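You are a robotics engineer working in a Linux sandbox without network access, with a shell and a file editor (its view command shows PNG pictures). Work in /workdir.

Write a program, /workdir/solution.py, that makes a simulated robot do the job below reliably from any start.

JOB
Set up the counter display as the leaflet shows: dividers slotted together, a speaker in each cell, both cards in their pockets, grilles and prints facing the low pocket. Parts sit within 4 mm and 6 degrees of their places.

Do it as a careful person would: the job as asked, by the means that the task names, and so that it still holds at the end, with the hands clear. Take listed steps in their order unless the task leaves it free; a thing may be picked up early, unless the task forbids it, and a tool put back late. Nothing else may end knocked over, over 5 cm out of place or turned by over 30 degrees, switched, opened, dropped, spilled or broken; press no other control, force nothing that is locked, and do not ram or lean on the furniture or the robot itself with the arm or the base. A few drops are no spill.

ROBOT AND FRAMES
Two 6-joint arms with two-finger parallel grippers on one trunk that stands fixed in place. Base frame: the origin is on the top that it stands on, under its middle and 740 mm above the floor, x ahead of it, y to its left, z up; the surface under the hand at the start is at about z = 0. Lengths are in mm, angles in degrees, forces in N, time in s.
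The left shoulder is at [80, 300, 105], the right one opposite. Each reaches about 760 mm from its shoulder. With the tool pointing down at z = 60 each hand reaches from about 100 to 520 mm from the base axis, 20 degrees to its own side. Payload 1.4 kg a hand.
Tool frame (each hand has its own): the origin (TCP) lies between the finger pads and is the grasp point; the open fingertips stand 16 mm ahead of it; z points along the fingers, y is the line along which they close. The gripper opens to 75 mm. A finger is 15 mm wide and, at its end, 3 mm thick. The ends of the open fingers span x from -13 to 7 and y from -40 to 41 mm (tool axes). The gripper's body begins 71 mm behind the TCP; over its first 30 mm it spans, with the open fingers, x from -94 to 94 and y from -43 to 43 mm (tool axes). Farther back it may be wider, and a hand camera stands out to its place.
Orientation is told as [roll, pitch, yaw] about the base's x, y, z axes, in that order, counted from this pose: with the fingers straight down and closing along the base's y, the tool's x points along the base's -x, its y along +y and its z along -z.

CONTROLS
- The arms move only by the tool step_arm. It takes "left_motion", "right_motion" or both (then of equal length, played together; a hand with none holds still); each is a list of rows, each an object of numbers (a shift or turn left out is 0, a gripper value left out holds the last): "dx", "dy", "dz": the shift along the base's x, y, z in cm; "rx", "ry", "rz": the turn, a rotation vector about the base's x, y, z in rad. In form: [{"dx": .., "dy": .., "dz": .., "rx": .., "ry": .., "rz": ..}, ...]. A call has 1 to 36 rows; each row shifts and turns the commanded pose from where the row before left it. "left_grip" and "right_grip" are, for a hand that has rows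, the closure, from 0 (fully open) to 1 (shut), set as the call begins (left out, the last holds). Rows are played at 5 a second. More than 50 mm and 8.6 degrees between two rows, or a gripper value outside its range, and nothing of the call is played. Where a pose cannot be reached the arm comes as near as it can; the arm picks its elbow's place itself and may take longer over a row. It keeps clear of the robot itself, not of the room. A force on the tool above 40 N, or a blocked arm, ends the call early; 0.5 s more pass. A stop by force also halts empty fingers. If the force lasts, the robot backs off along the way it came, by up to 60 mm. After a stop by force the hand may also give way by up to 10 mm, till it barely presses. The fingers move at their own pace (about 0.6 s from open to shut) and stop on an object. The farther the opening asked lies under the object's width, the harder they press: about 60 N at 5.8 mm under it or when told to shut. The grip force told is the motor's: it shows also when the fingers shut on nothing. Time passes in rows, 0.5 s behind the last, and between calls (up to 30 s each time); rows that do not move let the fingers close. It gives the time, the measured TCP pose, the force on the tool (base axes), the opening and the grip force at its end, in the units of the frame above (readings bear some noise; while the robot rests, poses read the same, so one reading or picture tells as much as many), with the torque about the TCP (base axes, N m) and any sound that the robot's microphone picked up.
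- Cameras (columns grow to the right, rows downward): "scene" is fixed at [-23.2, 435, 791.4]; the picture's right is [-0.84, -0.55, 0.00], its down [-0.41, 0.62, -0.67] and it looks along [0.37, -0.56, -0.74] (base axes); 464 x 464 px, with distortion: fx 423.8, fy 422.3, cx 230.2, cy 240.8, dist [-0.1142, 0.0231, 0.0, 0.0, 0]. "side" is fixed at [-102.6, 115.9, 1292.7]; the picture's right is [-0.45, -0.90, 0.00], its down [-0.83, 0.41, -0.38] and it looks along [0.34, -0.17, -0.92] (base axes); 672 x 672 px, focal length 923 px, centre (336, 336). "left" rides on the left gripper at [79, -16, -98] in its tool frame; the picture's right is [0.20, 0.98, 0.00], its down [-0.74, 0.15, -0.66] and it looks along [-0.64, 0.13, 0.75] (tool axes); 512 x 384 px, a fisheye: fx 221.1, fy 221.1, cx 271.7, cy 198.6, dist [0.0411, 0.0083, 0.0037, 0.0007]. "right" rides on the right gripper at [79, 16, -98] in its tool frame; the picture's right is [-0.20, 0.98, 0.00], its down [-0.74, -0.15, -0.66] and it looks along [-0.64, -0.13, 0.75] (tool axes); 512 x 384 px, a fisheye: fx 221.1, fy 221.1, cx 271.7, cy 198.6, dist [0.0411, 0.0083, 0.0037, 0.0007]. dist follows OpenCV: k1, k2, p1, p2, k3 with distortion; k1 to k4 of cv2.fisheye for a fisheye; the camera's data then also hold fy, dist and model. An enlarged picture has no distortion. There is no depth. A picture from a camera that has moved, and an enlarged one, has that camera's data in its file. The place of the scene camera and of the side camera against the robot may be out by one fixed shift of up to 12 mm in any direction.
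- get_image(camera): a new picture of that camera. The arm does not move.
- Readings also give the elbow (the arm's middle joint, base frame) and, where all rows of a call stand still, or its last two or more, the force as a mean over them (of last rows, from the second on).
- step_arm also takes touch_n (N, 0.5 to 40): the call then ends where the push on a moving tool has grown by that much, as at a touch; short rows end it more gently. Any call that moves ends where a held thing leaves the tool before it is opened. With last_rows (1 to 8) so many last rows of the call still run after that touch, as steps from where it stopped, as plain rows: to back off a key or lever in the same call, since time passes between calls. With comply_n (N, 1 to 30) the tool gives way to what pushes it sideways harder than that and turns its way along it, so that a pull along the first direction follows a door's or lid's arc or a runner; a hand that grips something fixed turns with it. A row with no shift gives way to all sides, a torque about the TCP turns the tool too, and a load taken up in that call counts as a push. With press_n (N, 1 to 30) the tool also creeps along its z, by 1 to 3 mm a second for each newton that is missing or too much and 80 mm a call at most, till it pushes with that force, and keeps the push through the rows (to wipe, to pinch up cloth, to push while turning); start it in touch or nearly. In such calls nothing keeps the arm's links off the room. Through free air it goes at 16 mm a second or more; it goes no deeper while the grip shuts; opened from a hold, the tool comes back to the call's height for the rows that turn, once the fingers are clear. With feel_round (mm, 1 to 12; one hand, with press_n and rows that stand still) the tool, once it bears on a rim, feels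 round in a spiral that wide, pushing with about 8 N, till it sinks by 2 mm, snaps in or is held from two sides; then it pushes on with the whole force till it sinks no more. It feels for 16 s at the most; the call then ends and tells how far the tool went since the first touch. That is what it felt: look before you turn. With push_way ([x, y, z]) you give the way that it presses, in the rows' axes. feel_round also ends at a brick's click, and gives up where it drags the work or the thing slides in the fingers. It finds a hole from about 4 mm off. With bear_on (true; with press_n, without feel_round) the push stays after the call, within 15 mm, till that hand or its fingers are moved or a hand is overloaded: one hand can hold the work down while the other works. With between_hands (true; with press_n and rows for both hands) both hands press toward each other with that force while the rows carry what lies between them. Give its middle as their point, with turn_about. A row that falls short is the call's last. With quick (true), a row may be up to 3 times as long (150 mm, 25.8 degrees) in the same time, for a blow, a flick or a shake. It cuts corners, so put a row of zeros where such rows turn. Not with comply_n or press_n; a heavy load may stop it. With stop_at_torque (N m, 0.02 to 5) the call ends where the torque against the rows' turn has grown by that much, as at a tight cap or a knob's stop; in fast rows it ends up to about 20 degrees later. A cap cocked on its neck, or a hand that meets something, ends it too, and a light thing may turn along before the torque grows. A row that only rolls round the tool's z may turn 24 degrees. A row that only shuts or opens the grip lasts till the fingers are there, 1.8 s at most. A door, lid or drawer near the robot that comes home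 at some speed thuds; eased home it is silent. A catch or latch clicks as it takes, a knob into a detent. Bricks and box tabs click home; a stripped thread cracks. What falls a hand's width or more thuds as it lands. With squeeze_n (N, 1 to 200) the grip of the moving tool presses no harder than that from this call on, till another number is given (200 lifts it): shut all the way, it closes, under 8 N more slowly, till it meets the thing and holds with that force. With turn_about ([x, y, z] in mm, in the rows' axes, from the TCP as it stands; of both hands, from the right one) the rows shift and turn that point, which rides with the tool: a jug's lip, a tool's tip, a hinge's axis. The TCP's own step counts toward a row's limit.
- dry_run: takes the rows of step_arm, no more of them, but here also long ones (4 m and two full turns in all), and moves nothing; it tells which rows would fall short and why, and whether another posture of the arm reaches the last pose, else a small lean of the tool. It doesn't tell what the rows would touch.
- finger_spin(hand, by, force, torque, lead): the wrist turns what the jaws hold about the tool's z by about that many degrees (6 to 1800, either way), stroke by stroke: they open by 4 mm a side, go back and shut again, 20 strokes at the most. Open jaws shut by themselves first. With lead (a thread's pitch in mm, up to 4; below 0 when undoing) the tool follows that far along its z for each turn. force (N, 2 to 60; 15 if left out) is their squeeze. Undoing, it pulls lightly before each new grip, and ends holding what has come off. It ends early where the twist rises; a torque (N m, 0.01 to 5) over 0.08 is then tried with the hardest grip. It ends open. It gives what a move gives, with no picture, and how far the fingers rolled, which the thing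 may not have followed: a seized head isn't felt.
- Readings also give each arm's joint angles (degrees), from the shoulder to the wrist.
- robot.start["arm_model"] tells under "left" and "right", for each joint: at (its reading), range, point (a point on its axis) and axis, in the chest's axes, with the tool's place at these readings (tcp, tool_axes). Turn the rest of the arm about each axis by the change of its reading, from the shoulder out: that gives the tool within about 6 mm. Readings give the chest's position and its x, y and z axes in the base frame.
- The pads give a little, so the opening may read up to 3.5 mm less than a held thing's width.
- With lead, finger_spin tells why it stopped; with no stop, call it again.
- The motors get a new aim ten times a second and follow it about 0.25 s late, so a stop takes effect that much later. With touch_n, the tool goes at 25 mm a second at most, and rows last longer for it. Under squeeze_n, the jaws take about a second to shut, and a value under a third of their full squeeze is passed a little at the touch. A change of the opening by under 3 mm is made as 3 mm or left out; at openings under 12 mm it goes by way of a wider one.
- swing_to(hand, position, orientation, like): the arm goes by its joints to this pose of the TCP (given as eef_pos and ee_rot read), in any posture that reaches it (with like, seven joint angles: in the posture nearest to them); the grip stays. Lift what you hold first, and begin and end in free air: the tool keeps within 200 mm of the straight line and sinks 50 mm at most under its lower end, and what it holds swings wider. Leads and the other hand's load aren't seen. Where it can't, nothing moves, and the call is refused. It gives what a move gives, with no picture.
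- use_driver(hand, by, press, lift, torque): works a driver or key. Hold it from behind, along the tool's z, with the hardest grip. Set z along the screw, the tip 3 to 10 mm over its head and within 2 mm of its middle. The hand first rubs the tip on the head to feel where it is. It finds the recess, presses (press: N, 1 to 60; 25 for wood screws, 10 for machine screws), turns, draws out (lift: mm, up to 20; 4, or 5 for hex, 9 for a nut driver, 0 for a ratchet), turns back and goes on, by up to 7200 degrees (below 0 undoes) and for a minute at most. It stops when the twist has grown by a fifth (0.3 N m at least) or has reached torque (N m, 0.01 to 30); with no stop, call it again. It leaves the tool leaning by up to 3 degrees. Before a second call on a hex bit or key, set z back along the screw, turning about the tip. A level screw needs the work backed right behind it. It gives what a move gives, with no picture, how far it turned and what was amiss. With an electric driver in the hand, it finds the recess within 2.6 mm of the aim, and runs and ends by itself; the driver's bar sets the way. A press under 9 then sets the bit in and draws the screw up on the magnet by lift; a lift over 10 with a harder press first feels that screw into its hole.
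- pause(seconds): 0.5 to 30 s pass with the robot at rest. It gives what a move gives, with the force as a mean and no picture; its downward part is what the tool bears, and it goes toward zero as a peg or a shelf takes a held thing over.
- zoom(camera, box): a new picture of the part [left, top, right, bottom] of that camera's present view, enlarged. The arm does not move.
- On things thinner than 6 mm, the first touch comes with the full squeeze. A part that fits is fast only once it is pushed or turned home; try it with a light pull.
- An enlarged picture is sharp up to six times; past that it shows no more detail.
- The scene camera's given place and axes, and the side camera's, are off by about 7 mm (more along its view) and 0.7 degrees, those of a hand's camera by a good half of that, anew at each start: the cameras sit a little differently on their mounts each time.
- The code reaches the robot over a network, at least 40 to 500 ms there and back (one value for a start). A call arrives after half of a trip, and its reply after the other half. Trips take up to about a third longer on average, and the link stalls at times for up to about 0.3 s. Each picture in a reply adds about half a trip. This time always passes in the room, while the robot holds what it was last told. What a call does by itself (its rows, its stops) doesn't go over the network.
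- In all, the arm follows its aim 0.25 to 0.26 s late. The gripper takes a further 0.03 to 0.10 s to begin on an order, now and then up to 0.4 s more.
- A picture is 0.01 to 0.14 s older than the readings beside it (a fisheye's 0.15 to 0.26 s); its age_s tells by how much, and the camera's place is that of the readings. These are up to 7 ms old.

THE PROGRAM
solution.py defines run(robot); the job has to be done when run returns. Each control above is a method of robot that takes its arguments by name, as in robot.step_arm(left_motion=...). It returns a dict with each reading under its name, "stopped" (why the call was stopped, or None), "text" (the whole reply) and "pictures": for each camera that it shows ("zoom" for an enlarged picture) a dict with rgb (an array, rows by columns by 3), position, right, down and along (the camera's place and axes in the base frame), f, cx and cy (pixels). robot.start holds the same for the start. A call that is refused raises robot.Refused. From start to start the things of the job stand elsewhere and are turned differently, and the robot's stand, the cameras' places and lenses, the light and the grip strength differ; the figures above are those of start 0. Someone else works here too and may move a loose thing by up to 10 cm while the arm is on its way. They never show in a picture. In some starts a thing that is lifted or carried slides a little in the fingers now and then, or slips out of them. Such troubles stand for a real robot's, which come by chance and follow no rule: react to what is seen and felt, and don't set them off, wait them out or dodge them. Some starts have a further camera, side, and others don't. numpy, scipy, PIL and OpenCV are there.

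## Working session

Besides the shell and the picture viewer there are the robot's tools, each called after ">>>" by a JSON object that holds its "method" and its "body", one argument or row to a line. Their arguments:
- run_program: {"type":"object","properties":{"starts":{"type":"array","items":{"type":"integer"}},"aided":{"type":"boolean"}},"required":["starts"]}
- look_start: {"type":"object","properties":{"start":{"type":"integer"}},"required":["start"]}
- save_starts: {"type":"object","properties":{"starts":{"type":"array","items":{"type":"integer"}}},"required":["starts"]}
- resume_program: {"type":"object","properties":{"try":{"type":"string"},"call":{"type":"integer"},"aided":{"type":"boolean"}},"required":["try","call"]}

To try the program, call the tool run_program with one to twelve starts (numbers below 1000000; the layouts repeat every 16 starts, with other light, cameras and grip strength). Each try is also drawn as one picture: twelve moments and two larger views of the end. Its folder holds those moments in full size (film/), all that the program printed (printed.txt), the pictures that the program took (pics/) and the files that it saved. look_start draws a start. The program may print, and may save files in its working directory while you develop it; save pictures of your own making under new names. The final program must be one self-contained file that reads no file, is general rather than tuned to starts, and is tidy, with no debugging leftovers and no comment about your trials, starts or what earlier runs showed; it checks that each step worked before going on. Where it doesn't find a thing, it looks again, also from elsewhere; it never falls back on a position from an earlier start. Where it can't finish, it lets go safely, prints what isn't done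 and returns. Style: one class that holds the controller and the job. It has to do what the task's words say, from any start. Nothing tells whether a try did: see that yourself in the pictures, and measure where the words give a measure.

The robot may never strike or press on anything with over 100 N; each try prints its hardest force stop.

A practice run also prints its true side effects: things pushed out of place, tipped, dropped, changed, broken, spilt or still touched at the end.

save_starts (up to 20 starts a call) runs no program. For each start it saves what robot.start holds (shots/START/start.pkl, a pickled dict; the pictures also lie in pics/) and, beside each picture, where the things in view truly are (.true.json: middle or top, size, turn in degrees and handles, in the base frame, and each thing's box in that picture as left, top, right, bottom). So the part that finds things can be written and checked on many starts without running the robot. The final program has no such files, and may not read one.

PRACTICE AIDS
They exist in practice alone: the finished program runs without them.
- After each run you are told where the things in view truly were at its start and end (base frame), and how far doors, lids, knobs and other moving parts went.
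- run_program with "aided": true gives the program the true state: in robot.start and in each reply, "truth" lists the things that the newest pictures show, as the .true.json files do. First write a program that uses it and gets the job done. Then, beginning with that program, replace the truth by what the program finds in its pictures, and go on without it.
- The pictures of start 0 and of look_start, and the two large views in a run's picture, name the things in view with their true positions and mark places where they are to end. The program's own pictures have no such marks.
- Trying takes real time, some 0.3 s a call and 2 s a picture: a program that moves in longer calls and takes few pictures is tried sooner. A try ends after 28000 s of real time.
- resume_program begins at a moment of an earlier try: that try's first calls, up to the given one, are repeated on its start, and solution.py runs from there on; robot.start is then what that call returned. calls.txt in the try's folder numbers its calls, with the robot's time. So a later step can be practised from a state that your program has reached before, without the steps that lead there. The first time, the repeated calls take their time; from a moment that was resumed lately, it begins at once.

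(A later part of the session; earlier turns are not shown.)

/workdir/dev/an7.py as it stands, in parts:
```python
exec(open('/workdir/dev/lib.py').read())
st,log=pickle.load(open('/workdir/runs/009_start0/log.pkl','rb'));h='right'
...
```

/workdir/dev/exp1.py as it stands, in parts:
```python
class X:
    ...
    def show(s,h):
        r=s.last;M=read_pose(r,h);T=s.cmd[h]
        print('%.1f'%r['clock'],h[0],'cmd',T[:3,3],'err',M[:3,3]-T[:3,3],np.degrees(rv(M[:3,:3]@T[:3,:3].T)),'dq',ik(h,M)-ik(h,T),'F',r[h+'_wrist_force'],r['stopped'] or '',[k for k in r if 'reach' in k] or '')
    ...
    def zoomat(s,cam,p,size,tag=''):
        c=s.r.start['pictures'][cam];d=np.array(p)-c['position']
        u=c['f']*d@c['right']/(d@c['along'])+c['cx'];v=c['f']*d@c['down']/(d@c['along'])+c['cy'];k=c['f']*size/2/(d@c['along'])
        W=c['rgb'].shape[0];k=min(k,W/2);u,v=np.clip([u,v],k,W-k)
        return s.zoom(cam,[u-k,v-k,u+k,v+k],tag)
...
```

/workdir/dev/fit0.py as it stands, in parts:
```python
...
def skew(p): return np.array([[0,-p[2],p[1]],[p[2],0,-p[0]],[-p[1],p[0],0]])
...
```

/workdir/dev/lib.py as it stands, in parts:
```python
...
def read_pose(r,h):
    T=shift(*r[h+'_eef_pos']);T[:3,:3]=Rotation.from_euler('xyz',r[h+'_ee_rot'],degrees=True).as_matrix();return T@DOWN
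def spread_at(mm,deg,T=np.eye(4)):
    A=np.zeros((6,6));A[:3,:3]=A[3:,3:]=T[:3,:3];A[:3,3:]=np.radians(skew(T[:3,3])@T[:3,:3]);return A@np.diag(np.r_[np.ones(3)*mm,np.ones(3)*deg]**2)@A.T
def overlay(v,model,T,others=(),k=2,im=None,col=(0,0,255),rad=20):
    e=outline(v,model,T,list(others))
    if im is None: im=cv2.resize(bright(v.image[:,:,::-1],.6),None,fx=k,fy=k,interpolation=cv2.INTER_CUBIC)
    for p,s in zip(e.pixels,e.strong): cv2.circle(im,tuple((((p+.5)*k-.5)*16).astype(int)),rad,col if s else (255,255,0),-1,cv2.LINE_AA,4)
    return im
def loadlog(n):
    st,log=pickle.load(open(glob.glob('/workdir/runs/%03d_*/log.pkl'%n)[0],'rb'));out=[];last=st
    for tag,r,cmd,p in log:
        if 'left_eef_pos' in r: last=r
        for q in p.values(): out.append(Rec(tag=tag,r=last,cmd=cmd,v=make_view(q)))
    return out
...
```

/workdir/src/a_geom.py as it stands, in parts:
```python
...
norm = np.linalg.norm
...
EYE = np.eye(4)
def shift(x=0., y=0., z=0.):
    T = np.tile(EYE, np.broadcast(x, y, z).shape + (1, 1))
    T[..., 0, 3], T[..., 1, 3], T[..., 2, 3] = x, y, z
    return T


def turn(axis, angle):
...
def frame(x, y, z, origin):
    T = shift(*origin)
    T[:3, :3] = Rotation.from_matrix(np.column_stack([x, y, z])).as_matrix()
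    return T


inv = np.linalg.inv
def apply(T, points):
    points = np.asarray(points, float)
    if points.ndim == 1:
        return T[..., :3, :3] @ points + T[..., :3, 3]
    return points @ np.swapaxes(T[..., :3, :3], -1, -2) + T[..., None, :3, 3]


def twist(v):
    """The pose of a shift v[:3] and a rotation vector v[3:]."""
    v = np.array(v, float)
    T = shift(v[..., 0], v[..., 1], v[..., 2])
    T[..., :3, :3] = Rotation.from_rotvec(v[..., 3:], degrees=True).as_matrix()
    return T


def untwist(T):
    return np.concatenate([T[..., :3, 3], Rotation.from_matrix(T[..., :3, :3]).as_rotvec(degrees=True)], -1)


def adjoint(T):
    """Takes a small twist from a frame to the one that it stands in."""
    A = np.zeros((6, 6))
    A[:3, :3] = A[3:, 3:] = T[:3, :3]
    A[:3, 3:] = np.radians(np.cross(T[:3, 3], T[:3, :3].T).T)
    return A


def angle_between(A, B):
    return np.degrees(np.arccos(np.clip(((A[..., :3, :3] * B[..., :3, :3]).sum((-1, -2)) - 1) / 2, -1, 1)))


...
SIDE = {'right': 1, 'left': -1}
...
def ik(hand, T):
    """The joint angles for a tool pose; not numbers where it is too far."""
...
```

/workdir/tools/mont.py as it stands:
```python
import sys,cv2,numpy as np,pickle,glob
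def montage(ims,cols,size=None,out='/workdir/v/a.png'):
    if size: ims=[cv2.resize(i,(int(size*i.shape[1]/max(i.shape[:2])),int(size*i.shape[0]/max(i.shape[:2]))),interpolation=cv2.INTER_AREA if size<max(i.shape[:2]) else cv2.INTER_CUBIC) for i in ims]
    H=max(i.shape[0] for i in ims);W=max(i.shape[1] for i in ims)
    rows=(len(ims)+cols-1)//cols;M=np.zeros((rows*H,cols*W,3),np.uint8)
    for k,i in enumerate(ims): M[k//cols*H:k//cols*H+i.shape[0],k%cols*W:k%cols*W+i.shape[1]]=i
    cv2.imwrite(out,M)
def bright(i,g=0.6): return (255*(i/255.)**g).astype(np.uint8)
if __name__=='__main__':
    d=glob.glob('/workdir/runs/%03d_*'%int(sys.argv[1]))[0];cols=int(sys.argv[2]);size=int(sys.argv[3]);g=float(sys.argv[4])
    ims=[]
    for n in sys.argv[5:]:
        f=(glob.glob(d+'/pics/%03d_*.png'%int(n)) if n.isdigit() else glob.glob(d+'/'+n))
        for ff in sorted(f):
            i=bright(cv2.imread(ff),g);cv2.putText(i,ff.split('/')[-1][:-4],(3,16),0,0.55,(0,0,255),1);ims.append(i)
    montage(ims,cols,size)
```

View /workdir/v/a.png

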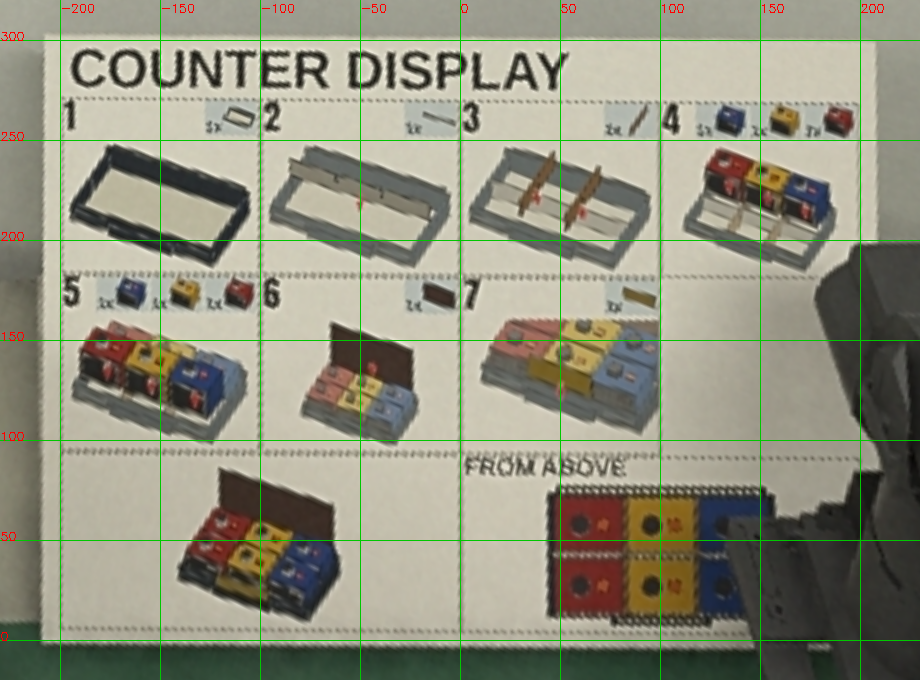

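```bash
cd /workdir; sed -i 's/^JOINT_MIN = .*/JOINT_MIN = np.array([-148, -88, 2, -88, 15, -118.])/; s/^JOINT_MAX = .*/JOINT_MAX = np.array([173, 118, 175, 88, 165, 118.])/' src/a_geom.py
cat > src/b_shapes.py <<'EOF'
# ---------------------------------------------------------------- solid models

def solid(points, paint):
    """A convex solid with its planes, edges and triangles."""
    points = np.array(points, float)
    hull = ConvexHull(points)
    normals = hull.equations[:, :3]
    edges = [(*points[np.delete(hull.simplices[i], k)], normals[i], normals[j])
             for i, row in enumerate(hull.neighbors) for k, j in enumerate(row)
             if i < j and normals[i] @ normals[j] < .9995]
    planes = np.unique(hull.equations.round(5), axis=0)
    return Rec(points=points, paint=paint, normals=planes[:, :3], offsets=-planes[:, 3], edges=edges,
               triangles=points[hull.simplices], facing=normals, lo=points.min(0), hi=points.max(0))


def box(x, y, z, paint):
    return solid(list(itertools.product(x, y, z)), paint)


def rounded(x, y, z, radius, paint):
    a, b = np.radians(np.meshgrid([0, 30, 60, 90], [0, 30, 60, 90])).reshape(2, -1)
    octant = np.unique(np.round([np.cos(a) * np.cos(b), np.sin(a) * np.cos(b), np.sin(b)], 6).T, axis=0)
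    corners = zip(itertools.product(x, y, z), itertools.product((-1, 1), repeat=3))
    return solid(np.vstack([np.array(c) + (octant - 1) * radius * s for c, s in corners]), paint)


def buried(solids, points):
    return np.any([(points @ s.normals.T <= s.offsets).all(1) for s in solids], 0)


def spots_on(solids, paint, count=40):
    """Points strewn over the open faces of one paint, with their normals."""
    rng = np.random.default_rng(0)
    triangles, facing = (np.vstack([getattr(s, k) for s in solids if s.paint == paint]) for k in ('triangles', 'facing'))
    area = norm(np.cross(triangles[:, 1] - triangles[:, 0], triangles[:, 2] - triangles[:, 0]), axis=1)
    i = rng.choice(len(area), 20 * count, p=area / area.sum())
    points = np.einsum('nk,nki->ni', rng.dirichlet([1, 1, 1], len(i)), triangles[i])
    free = ~np.any([buried(solids, points + d * facing[i]) for d in (.05, 3, 6)], 0)
    return points[free][:count], facing[i][free][:count]


def shape(solids, step=2.5, blocks=None):
    """Solids that move as one, with points along their edges and boxes to keep clear of.

    The first solid's paint is the one to look out for.
    """
    rows = []
    for part in solids:
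        for a, b, n1, n2 in part.edges:
            length = norm(b - a)
            count = int(length / step + .6)
            rows += [(a + (b - a) * (k + .5) / count, (b - a) / length, n1, n2) for k in range(count)]
    points, along, n1, n2 = np.array(rows).transpose(1, 0, 2)
    one, two, out = (buried(solids, points + .04 * (a * n1 + b * n2)) for a, b in ((1, -1), (-1, 1), (1, 1)))
    blocks = np.array(blocks or [(s.lo, s.hi) for s in solids], float)
    paints = list(dict.fromkeys(s.paint for s in solids))
    return Rec(solids=solids, points=points[~out], along=along[~out], n1=n1[~out], n2=n2[~out], seam=(one != two)[~out],
               spots={p: spots_on(solids, p, 80 if p == paints[0] else 30) for p in paints},
               blocks=blocks, lo=blocks[:, 0].min(0), hi=blocks[:, 1].max(0))


def cast(bodies, rays, up):
    """Distance and shaded paint of what unit rays from the origin hit; bodies are (shape, pose)."""
    near, colour = np.full(len(rays), np.inf), np.full((len(rays), 3), np.nan)
    for model, T in bodies:
        origin, local = inv(T)[:3, 3], rays @ T[:3, :3]
        for part in model.solids:
            middle, radius = (part.lo + part.hi) / 2 - origin, norm(part.hi - part.lo) / 2
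            i = np.flatnonzero(local @ middle > (np.sqrt(middle @ middle - radius ** 2) if norm(middle) > radius else -np.inf))
            if len(i):
                slope = part.normals @ local[i].T + 1e-12
                t = (part.offsets - part.normals @ origin)[:, None] / slope
                enters = np.where(slope < 0, t, -np.inf)
                enter = enters.max(0)
                hit = (enter < np.where(slope > 0, t, np.inf).min(0)) & (enter > 0) & (enter < near[i])
                light = .55 + .45 * np.maximum(part.normals[enters[:, hit].argmax(0)] @ (up @ T[:3, :3]), 0)
                near[i[hit]], colour[i[hit]] = enter[hit], light[:, None] * part.paint
    return near, colour


def distance_to(model, points):
    """Signed distance of points to the model's blocks."""
    gap = np.maximum(model.blocks[:, 0] - points[..., None, :], points[..., None, :] - model.blocks[:, 1])
    return (norm(np.maximum(gap, 0), axis=-1) + np.minimum(gap.max(-1), 0)).min(-1)


# ---------------------------------------------------------------- the things of the job

NAVY, WHITE, GREY, SLATE, BLACK = (36, 54, 80), (205, 203, 194), (80, 79, 75), (62, 64, 66), (52, 55, 57)
BROWN, ORANGE, GOLD, AMBER = (175, 135, 90), (215, 92, 14), (175, 145, 35), (215, 115, 45)
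PAINTS = {'red': (175, 45, 38), 'yellow': (205, 160, 20), 'blue': (40, 80, 160)}
UNKNOWN = (np.nan,) * 3
FLOOR = 4.


def tray_shape():
    """Its front, with the low pocket, is at -y. So are the grilles and the prints of the other things."""
    parts = [box((-113.5, 113.5), (-61.1, -58.1), (4, 30), NAVY), box((-113.5, 113.5), (58.1, 61.1), (4, 42), NAVY),
             box((-113.5, 113.5), (-61.1, 61.1), (0, 4), WHITE)]
    for s in (-1, 1):
        parts.append(box((s * 110.6, s * 113.5), (-58.1, 58.1), (4, 30), NAVY))
        parts += [box((s * 106.15, s * 110.6), (t * 2.1, t * 58.1), (4, 30), NAVY) for t in (-1, 1)]
    for t, half, top in ((1, 101.7, 42), (-1, 46.7, 18)):
        parts.append(box((-half - 3, half + 3), (t * 65.25, t * 68.25), (0, top), NAVY))
        parts.append(box((-half, half), (t * 61.1, t * 65.25), (0, 4), NAVY))
        parts += [box((s * half, s * (half + 3)), (t * 61.1, t * 65.25), (0, top), NAVY) for s in (-1, 1)]
    return shape(parts)


def divider_shape(half, slots, upwards, paint):
    """A strip with slots through half of its height; their mouths are chamfered."""
    outlines = [[(-half, 0), (half, 0), (-half, 15), (half, 15)]]
    for a, b in zip((-half,) + slots, slots + (half,)):
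        outlines.append([(x + s * (abs(x) < half) * d, z) for x, s in ((a, 1), (b, -1)) for d, z in ((1.9, 15), (1.9, 26), (3.8, 30))])
    return shape([solid([(x, y, z if upwards else 30 - z) for x, z in o for y in (-1.5, 1.5)], paint) for o in outlines],
                 2., [((-half, -1.5, 0), (half, 1.5, 30))])


def card_shape(half, bands):
    """A white card, printed on its front in bands of (bottom, top, paint)."""
    top = max(b[1] for b in bands)
    prints = [box((-half, half), (-1.5, -1.4), (lo, hi), paint) for lo, hi, paint in bands]
    return shape(prints + [box((-half, half), (-1.4, 1.5), (0, top), WHITE)], 2., [((-half, -1.5, 0), (half, 1.5, top))])


def speaker_shape(paint):
    knob = [(-9.25 + 10.2 * np.cos(a), 10.2 * np.sin(a), z) for a in np.radians(np.arange(0, 360, 22.5)) for z in (56.9, 67)]
    return shape([rounded((-33, 33), (-26, 27), (2.1, 56.9), 4.6, paint), solid(knob, SLATE),
                  box((7.9, 18.9), (-5, 5.9), (56.9, 58.6), AMBER), box((-29, 29), (-27, -26), (6.85, 52.9), BLACK)],
                 2., [((-33, -27, 0), (33, 27, 56.9)), ((-19.5, -10.2, 56.9), (19, 10.2, 67))])


def rack_shape():
    parts = [box((-131.8, 131.8), (-60, 60), (0, 6), SLATE)]
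    for y, top in ((-48, 17.7), (-16, 17.7), (16, 17.7), (48, 39.6)):
        parts += [box((x - 7.8, x + 7.8), (y + s * 1.95, y + s * 7.8), (6, top), SLATE) for x in (-95, -35, 35, 95) for s in (-1, 1)]
    return shape(parts, 3.)


def leaflet_shape():
    """Its block also covers the leaflets of the places to its right."""
    patches = [box((x, x + 36), (-.1, 0), (13, 72), PAINTS[c]) for x, c in ((82, 'yellow'), (46, 'red'), (118, 'blue'))]
    return shape(patches + [box((-210, 210), (0, 2), (0, 301), WHITE)], 4., [((-215, -3, -100), (900, 200, 310))])


def joined(bodies):
    return shape([solid(apply(T, s.points), s.paint) for model, T in bodies for s in model.solids], 3.)


# ---------------------------------------------------------------- the robot's own shape

TIP = 14.5
FINGER = np.array([(TIP, -6.5, 5.2, 0, 3), (-13.4, -30.5, 6.1, .9, 7.6), (-47.1, -59.7, 5.7, 2.9, 22.3), (-62, -94, 5.7, 4, 26)])
PALM = shape([box((-96, 8), (-66, 66), (-90, -54), UNKNOWN), box((-94, -10), (-34, 34), (-200, -90), UNKNOWN)], 50.)
LIMBS = {1: shape([box((-40, 40), (-45, 45), (-40, 300), UNKNOWN)], 50.),
         2: shape([box((-40, 280), (-42, 42), (-30, 100), UNKNOWN)], 50.),
         3: shape([box((-35, 102), (-42, 42), (-110, 35), UNKNOWN)], 50.)}
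TRUNK = shape([box((-60, 60), (-60, 60), (0, 45), UNKNOWN), box((-45, 40), (-40, 40), (0, 700), UNKNOWN)]
              + [box((15, 108), (y - w, y + w), (0, top), UNKNOWN) for y in (-300, 300) for w, top in ((100, 20), (52, 145))], 50.)


def fingers_shape(opening):
    """FINGER lists sections across a finger: z, its back and front in x, its inner and outer face in y."""
    parts = []
    for s in (-1, 1):
        rings = [[(x, s * (opening / 2 + y), z) for x in (back, front) for y in (inner, outer)]
                 for z, back, front, inner, outer in FINGER]
        parts += [solid(a + b, GREY) for a, b in zip(rings, rings[1:])]
    return shape(parts, 2.)


def finger_balls(opening):
    """Balls (x, y, z, radius) that fill the fingers, in the tool frame."""
    balls = []
    for z, count in ((13, 3), (9, 3), (5, 4), (0, 4), (-6, 4), (-13, 5), (-22, 5), (-33, 4), (-45, 4), (-56, 5)):
        back, front, inner, outer = (np.interp(-z, -FINGER[:, 0], FINGER[:, k]) for k in range(1, 5))
        r = (outer - inner) / 2
        balls += [(x, s * (opening / 2 + inner + r), z, r + max(0, -z) / 15)
                  for x in np.linspace(back + r, front - r, count) for s in (-1, 1)]
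    return np.array(balls)


def palm_balls(hand):
    """Balls around the gripper's body and its camera, with room to spare."""
    plate = [(x, y, -75, 19) for x in (-84, -57, -30, -4) for y in (-33, -11, 11, 33)]
    camera = [(85, 16 * SIDE[hand], -106, 24)] + [(x, x / 5 * SIDE[hand], -122 + x / 6, 13) for x in (5, 25, 45)]
    return np.array(plate + camera + [(-44, 0, z, 38) for z in (-105, -135, -165)] + [(-80, 0, -100, 24)], float)


LIMB_BALLS = {1: np.array([(0, 0, z, 45) for z in (150, 210, 264)], float),
              2: np.array([(x, 0, 60, 42) for x in (50, 100, 150, 200, 245)], float),
              3: np.array([(45, 0, -30, 42), (70, 0, -74, 44)], float)}


EOF
cat > src/c_vision.py <<'EOF'
# ---------------------------------------------------------------- pictures

def make_view(picture):
    return Rec(image=np.asarray(picture['rgb'], np.float32), dist=picture.get('dist'), fisheye=picture.get('model') == 'fisheye',
               pose=frame(picture['right'], picture['down'], picture['along'], picture['position']),
               f=np.array([picture['f'], picture.get('fy', picture['f'])]), centre=np.array([picture['cx'], picture['cy']]) - .5)


def distortion(view, t):
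    terms = () if view.dist is None else view.dist if view.fisheye else view.dist[:2]
    return 1 + sum(k * t ** (2 * i + 2) for i, k in enumerate(terms))


def project(view, points):
    """Pixels of points in the camera's frame."""
    r = np.hypot(points[..., 0], points[..., 1]) + 1e-9
    t = np.arctan2(r, points[..., 2]) if view.fisheye else r / np.maximum(points[..., 2], r / 5)
    return points[..., :2] * (t * distortion(view, t) / r)[..., None] * view.f + view.centre


def rays_of(view, pixels):
    m = (np.asarray(pixels, float) - view.centre) / view.f
    r = t = norm(m, axis=-1) + 1e-9
    for _ in range(8):
        t = r / distortion(view, t)
    t = t if view.fisheye else np.arctan(t)
    return np.concatenate([m * (np.sin(t) / r)[..., None], np.cos(t)[..., None]], -1)


def in_view(view, points, pixels):
    return ((points[..., 2] > .42 * norm(points, axis=-1)) & (pixels > 3).all(-1)
            & (pixels < np.array(view.image.shape[1::-1]) - 4).all(-1))


def sample(image, pixels):
    return cv2.remap(image, np.float32(pixels), None, cv2.INTER_LINEAR, borderMode=cv2.BORDER_REPLICATE)


def likeness(seen, paint):
    """From 0 to 1: how well seen colours go with a paint, in any shade and under a mild colour cast."""
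    a, b = np.log(seen + 12.), np.log(np.asarray(paint) + 12.)
    light = a.mean(-1) - b.mean(-1)
    a, b = a - a.mean(-1, keepdims=True), b - b.mean(-1, keepdims=True)
    depth = norm(b, axis=-1)
    along = (a * b).sum(-1) / (depth + 1e-6) - depth
    across = np.maximum(((a - b) ** 2).sum(-1) - along ** 2, 0)
    return np.exp(-.5 * ((light / .55) ** 2 + (along / (.13 + .3 * depth)) ** 2 + across / (.12 + .06 * depth) ** 2))


def paint_judge(view, model, others):
    """A function that tells, from 0 to 1, how well the picture shows the model's paints at poses in the camera's frame."""
    pixels = np.stack(np.meshgrid(*(np.arange(0, n, 4) for n in view.image.shape[1::-1])), -1)
    depth = cast(others, rays_of(view, pixels.reshape(-1, 2)), view.up)[0].reshape(pixels.shape[:2])
    depth = cv2.erode(np.float32(np.minimum(depth, 1e4)), np.ones((3, 3)))
    maps = {paint: np.float32(likeness(view.image, .8 * np.array(paint))) for paint in model.spots}

    def judge(poses, blur):
        total = weight = seen = facing = 0
        for paint, (spots, normals) in model.spots.items():
            points = apply(poses, spots)
            reach, pixels = norm(points, axis=-1), project(view, points)
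            front = np.maximum(-((normals @ poses[:, :3, :3].swapaxes(1, 2)) * points).sum(-1) / reach, 0)
            shown = front * in_view(view, points, pixels) * (sample(depth, pixels / 4) > reach - 15)
            match = (shown * sample(cv2.GaussianBlur(maps[paint], (0, 0), blur), pixels)).sum(1) / (shown.sum(1) + 1e-6)
            w = np.minimum(shown.sum(1), len(spots) / 10)
            total, weight, seen, facing = total + w * np.log(match + .03), weight + w, seen + shown.sum(1), facing + front.sum(1)
        return np.exp(total / (weight + 1e-6)) * np.clip(2.5 * seen / facing - .6, 0, 1)

    return judge, maps[next(iter(maps))] * (depth > 5000).repeat(4, 0).repeat(4, 1)[:len(view.image), :view.image.shape[1]]


def search(view, camera, model, rests, others, allowed):
    """The likeliest world poses of a model, as (score, pose), that lies in one of its rests at any place and turn."""
    rng, count = np.random.default_rng(0), 5000
    judge, marks = paint_judge(view, model, others)
    rows, columns = np.nonzero(marks > .35)
    if len(rows) < 30:
        return []
    spots = next(iter(model.spots.values()))[0]
    i = rng.integers(len(rows), size=4 * count)
    rays = rays_of(view, np.c_[columns[i], rows[i]]) @ camera[:3, :3].T
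    poses = turn('z', rng.uniform(0, 360, len(i))) @ rests[rng.integers(len(rests), size=len(i))]
    spot = np.einsum('nij,nj->ni', poses[:, :3, :3], spots[rng.integers(len(spots), size=len(i))]) + poses[:, :3, 3]
    poses[:, :3, 3] += camera[:3, 3] + rays * ((spot[:, 2] - camera[2, 3]) / np.minimum(rays[:, 2], -.01))[:, None] - spot
    poses = poses[(rays[:, 2] < -.1) & allowed(poses)][:count]
    if not len(poses):
        return []
    back, size = inv(camera), norm(model.points, axis=1).max()
    for keep, mm, blur in ((80, 9, 2.5), (50, 6, 1.5), (30, 3, 1.), (20, 1.5, .7)):
        poses = poses[np.argsort(-judge(back @ poses, blur))[:keep]]
        steps = rng.normal(0, mm, (3, len(poses), 20)) * (np.arange(20) > 0)
        trials = turn('z', np.degrees(steps[2] / size)) @ poses[:, None]
        trials[..., :3, 3] = poses[:, None, :3, 3] + np.stack([steps[0], steps[1], 0 * steps[0]], -1)
        scores = judge(back @ trials.reshape(-1, 4, 4), blur).reshape(-1, 20)
        poses, scores = trials[np.arange(len(poses)), scores.argmax(1)], scores.max(1)
    found = []
    for k in np.argsort(-scores):
        if all(norm(T[:3, 3] - poses[k, :3, 3]) > 25 or angle_between(T, poses[k]) > 25 for _, T in found):
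            found.append((scores[k], poses[k]))
    return found


def outline(view, model, T, others):
    """The model's edge points that the view should show, with the paints on their two sides."""
    points = apply(T, model.points)
    front1, front2 = (((n @ T[:3, :3].T) * points).sum(1) < 0 for n in (model.n1, model.n2))
    sharp = (model.n1 * model.n2).sum(1) < .75
    i = np.flatnonzero(((front1 != front2) | (front1 & sharp)) & in_view(view, points, project(view, points)))
    reach = norm(points[i], axis=1)
    rays = points[i] / reach[:, None]
    side = np.cross(model.along[i] @ T[:3, :3].T, rays)
    slant = norm(side, axis=1)
    side *= (.15 / reach / (slant + 1e-9))[:, None]
    near, paints = cast([(model, T)] + others, np.vstack([rays, rays + side, rays - side]), view.up)
    near, (_, paint_a, paint_b) = near.reshape(3, -1), paints.reshape(3, -1, 3)
    step = np.abs(np.log(paint_a + 12) - np.log(paint_b + 12)).max(1)
    strong = ~(step < .45)
    keep = (slant > .12) & (near[0] > reach - .3) & (near[1:].min(0) > reach - 3) & (near[1:].min(0) < reach + 5) & ~(model.seam[i] & ~strong)
    i, rays, side = i[keep], rays[keep], side[keep]
    pixels = project(view, rays)
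    tangent = project(view, points[i] + .1 * model.along[i] @ T[:3, :3].T) - pixels
    normal = tangent[:, ::-1] * (1, -1) / norm(tangent, axis=1)[:, None]
    normal *= np.sign(((project(view, rays + side) - pixels) * normal).sum(1))[:, None]
    return Rec(points=model.points[i], pixels=pixels, normal=normal, strong=strong[keep],
               paints=(paint_a[keep], paint_b[keep]), scale=view.f[0] / reach[keep] / rays[:, 2] ** (not view.fisheye))


def slopes(view, edge, T):
    """How far each edge point moves along its normal, in pixels, for a twist of the model."""
    points = apply(T, edge.points)
    pixels = project(view, points)
    G = np.stack([((project(view, points + .01 * e) - pixels) * edge.normal).sum(1) * 100 for e in T[:3, :3].T], 1)
    return np.hstack([G, np.radians(np.cross(edge.points, G))])


def candidates(view, edge, reach, count=5):
    """For each edge point the best steps in the picture along its normal: their offsets and their merits."""
    step = .5 if reach < 12 else 1.
    s = np.arange(-int(reach) - 4, int(reach) + 4.1, step)
    line = edge.pixels[:, None] + edge.normal[:, None] * s[:, None]
    tangent = edge.normal[:, None, ::-1] * (1, -1)
    profile = sum(sample(view.image, line + tangent * k) for k in (-2, -.7, .7, 2)) / 4
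    rise = norm(gaussian_filter1d(profile, .8 / step, axis=1, order=1), axis=2) / step
    middle = rise[:, 1:-1]
    rows, k = np.nonzero((middle >= rise[:, :-2]) & (middle > rise[:, 2:]) & (middle > 1.5) & (np.abs(s[1:-1]) <= reach))
    k += 1
    gap = int(2 / step)
    seen = profile[rows, k + gap], profile[rows, k - gap]
    merit = rise[rows, k] / (rise[rows, k] + 2 + .04 * profile[rows, k].mean(1))
    for colour, paint, other in zip(seen, edge.paints, edge.paints[::-1]):
        merit *= .03 + np.where(np.isnan(paint[rows, 0]), 1 - .7 * likeness(colour, other[rows]), likeness(colour, paint[rows]))
    low, top, high = (rise[rows, k + j] for j in (-1, 0, 1))
    offsets, merits = np.zeros((2,) + rise.shape)
    offsets[rows, k], merits[rows, k] = s[k] + step * .5 * (low - high) / (low - 2 * top + high), np.nan_to_num(merit)
    best = np.argsort(-merits, axis=1)[:, :count]
    return np.take_along_axis(offsets, best, 1), np.take_along_axis(merits, best, 1)


def fit(view, model, prior, spread, others, start=None):
    """The model's pose in the camera's frame, from a prior pose with the covariance `spread` of its twist.

    It looks for edges up to some 15 mm from `start`. It gives the pose, what the edges tell about
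    a twist of it (information and gradient) and the share of edges found; None if too few should show.
    """
    T, stiff, rng = prior if start is None else start, inv(spread), np.random.default_rng(0)
    for turn_number in range(6):
        edge = outline(view, model, T, others)
        if edge.strong.sum() < 20:
            return None
        J = slopes(view, edge, T)
        if turn_number == 0:
            cloud = inv(stiff + J.T @ J / (2 + 3 * edge.scale.mean()) ** 2 / len(J) + np.diag([0, 0, 0, 1, 1, 1]) / 8 ** 2)
        wobble = np.sqrt(np.percentile(((J @ cloud) * J).sum(1), 90))
        last = wobble < 1.2 or turn_number == 5
        offsets, merits = candidates(view, edge, np.clip(3 * wobble, 3, 70))
        merits *= np.where(edge.strong, 1, .5)[:, None]
        pull = untwist(inv(prior) @ T)
        use = np.arange(0, len(J), 1 if last else 1 + len(J) // 400)
        tries = np.zeros((1, 6)) if last else np.vstack([np.zeros(6), rng.normal(size=(23, 6)) @ np.linalg.cholesky(cloud).T])
        blurs = [1.5, 1., .8, .6, .6] if last else np.repeat(np.geomspace(max(wobble / 1.5, 1.5), max(wobble / 10, .8), 5), 3)
        for blur in blurs:
            miss = offsets[use] - (tries @ J[use].T)[..., None]
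            near = merits[use] * np.exp(-.5 * (miss / blur) ** 2)
            total = near.sum(2) + .03
            weight = min(1, 150 / len(use)) / (blur ** 2 + (.08 * edge.scale[use]) ** 2)
            info = (J[use].T * (weight * near.sum(2) / total)[:, None]) @ J[use]
            slope = (weight * (near * miss).sum(2) / total) @ J[use]
            score = np.log(total).sum(1) * min(1, 150 / len(use)) - .5 * (((tries + pull) @ stiff) * (tries + pull)).sum(1)
            steps = np.linalg.solve(info + stiff, (slope - (tries + pull) @ stiff)[..., None])[..., 0]
            tries += steps
        T = T @ twist(tries[score.argmax()])
        if last:
            found = (merits * (np.abs(miss[0]) < .8 + .15 * edge.scale[:, None])).max(1) > .06
            return Rec(pose=T, info=info[0], slope=slope[0] - info[0] @ steps[0], share=found[edge.strong].mean(),
                       count=int(edge.strong.sum()))
        cloud = cloud * max(.05 if wobble > 4 else 0, (.9 / wobble) ** 2)


EOF
python3 - <<'EOF'
s=open('/workdir/dev/lib.py').read()
s=s.replace("out.append(Rec(tag=tag,r=last,cmd=cmd,v=make_view(q)))","v=make_view(q);v.up=v.pose[2,:3];out.append(Rec(tag=tag,r=last,cmd=cmd,v=v))")
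s=s.replace("A=np.zeros((6,6));A[:3,:3]=A[3:,3:]=T[:3,:3];A[:3,3:]=np.radians(skew(T[:3,3])@T[:3,:3]);","A=adjoint(T);")
open('/workdir/dev/lib.py','w').write(s)
EOF
cat > dev/an2.py <<'EOF'
exec(open('/workdir/dev/lib.py').read())
W=shift(228,28,0)@turn('z',173);S=tray_shape();H=fingers_shape(75);out=[];ims=[];cols={}
for o in loadlog(6):
    if o.tag.startswith('zoom') and o.tag.endswith(' tray'):
        h=o.tag.split()[1];v=o.v;Tr=read_pose(o.r,h);X=inv(v.pose)@Tr;t=time.time();oth=[(H,X),(PALM,X)]
        c=search(v,v.pose,S,EYE[None],oth,lambda P:np.ones(len(P),bool));t1=time.time();best=None
        for sc,T in c[:3]:
            f=fit(v,S,inv(v.pose)@T,spread_at(12,2.5,inv(T)@Tr)+np.diag([100,100,0,0,0,30.])**2,oth)
            if f and (best is None or f.share>best[0].share): best=f,sc,T
        if not best: print(h[0],'none');continue
        f,sc,T=best;C=W@inv(f.pose);out.append((h,ik(h,Tr),ik(h,o.cmd[h]),Tr,v.pose,C,1-f.share,f.count));ims.append(overlay(v,S,f.pose,oth))
        print(h[0],f.count,'%.2f sc %.2f ang %.0f %.1f+%.1fs'%(f.share,sc,angle_between(T,W),t1-t,time.time()-t1),end=' | ')
        px=np.stack(np.meshgrid(np.arange(4,500,3),np.arange(4,500,3)),-1).reshape(-1,2);_,c=cast([(S,f.pose)]+oth,rays_of(v,px),v.up);s=v.image[px[:,1],px[:,0]];c=np.round(c/8)*8
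        for u in np.unique(c[~np.isnan(c[:,0])],axis=0): cols.setdefault(tuple(u.astype(int).tolist()),[]).append(s[(c==u).all(1)])
print();[print(k,len(np.vstack(c)),np.percentile(np.vstack(c),[15,50,85],axis=0).astype(int).tolist()) for k,c in cols.items() if len(np.vstack(c))>1500]
pickle.dump(out,open('/workdir/v/arm3.pkl','wb'));montage(ims,8,250)
EOF
python3 dev/an2.py
```

```text
l 662 0.77 sc 0.79 ang 4 0.2+0.1s | l 726 0.95 sc 0.63 ang 6 0.2+0.1s | l 987 0.93 sc 0.70 ang 6 0.2+0.2s | l 1025 0.82 sc 0.72 ang 4 0.2+0.1s | l 826 0.93 sc 0.73 ang 2 0.2+0.2s | l 713 0.95 sc 0.79 ang 3 0.2+0.1s | l 1009 0.89 sc 0.73 ang 5 0.2+0.2s | l 581 0.93 sc 0.67 ang 1 0.2+0.2s | l 782 0.98 sc 0.63 ang 2 0.2+0.2s | l 732 0.88 sc 0.75 ang 3 0.2+0.1s | l 547 0.98 sc 0.73 ang 3 0.2+0.1s | l 752 0.76 sc 0.67 ang 3 0.2+0.1s | l 751 0.98 sc 0.62 ang 5 0.2+0.2s | l 678 0.89 sc 0.80 ang 4 0.2+0.1s | l 696 0.96 sc 0.66 ang 7 0.2+0.1s | l 731 0.56 sc 0.80 ang 27 0.2+0.1s | r 336 0.70 sc 0.70 ang 174 0.2+0.1s | r 626 0.93 sc 0.75 ang 0 0.2+0.1s | r 553 0.97 sc 0.72 ang 3 0.2+0.1s | r 272 0.99 sc 0.79 ang 7 0.2+0.1s | r 535 0.99 sc 0.74 ang 11 0.2+0.1s | r 398 0.93 sc 0.67 ang 8 0.2+0.1s | r 811 0.95 sc 0.69 ang 6 0.2+0.1s | r 397 0.98 sc 0.69 ang 1 0.2+0.2s | r 560 0.98 sc 0.63 ang 12 0.2+0.2s | r 453 0.91 sc 0.72 ang 5 0.2+0.2s | r 530 0.98 sc 0.70 ang 9 0.2+0.1s | r 557 0.98 sc 0.67 ang 1 0.2+0.1s | r 693 0.98 sc 0.78 ang 11 0.2+0.1s | r 551 0.56 sc 0.64 ang 12 0.2+0.1s | r 344 0.98 sc 0.80 ang 5 0.2+0.1s | r 545 0.97 sc 0.79 ang 8 0.2+0.1s | 
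(16, 32, 48) 31889 [[10, 16, 22], [31, 40, 50], [56, 63, 70]]
(24, 32, 48) 19321 [[13, 18, 24], [27, 33, 41], [56, 60, 64]]
(32, 56, 80) 28825 [[26, 38, 50], [44, 61, 80], [67, 84, 107]]
(48, 40, 40) 26804 [[38, 38, 34], [48, 47, 43], [86, 87, 72]]
(48, 48, 48) 9278 [[39, 38, 35], [51, 51, 47], [68, 71, 64]]
(208, 200, 192) 183971 [[131, 131, 122], [199, 199, 187], [236, 236, 223]]
(48, 48, 40) 3238 [[40, 39, 35], [59, 59, 54], [73, 83, 71]]
```

```bash
cd /workdir; ls; wc -l src/* dev/*.py tools/*.py
```

```text
dev
pics
runs
shots
solution.py
src
start0
tools
v
  132 src/a_geom.py
  194 src/b_shapes.py
  198 src/c_vision.py
   11 dev/an1.py
   16 dev/an2.py
   23 dev/an3.py
   11 dev/an4.py
    6 dev/an5.py
    5 dev/an6.py
   12 dev/an7.py
   41 dev/base.py
   25 dev/bundle.py
   39 dev/exp1.py
   47 dev/fit0.py
   44 dev/geo_finger.py
   32 dev/geo_rack.py
    9 dev/geo_rack2.py
   16 dev/geo_spk.py
   45 dev/geo_tray.py
   15 dev/geo_tray2.py
   32 dev/lib.py
   24 dev/run1.py
   40 dev/run2.py
   19 dev/run3.py
   19 dev/run4.py
   32 dev/run5.py
   75 dev/vis.py
   10 tools/cmp.py
   17 tools/kin.py
   16 tools/mont.py
   12 tools/truth.py
 1217 total
```

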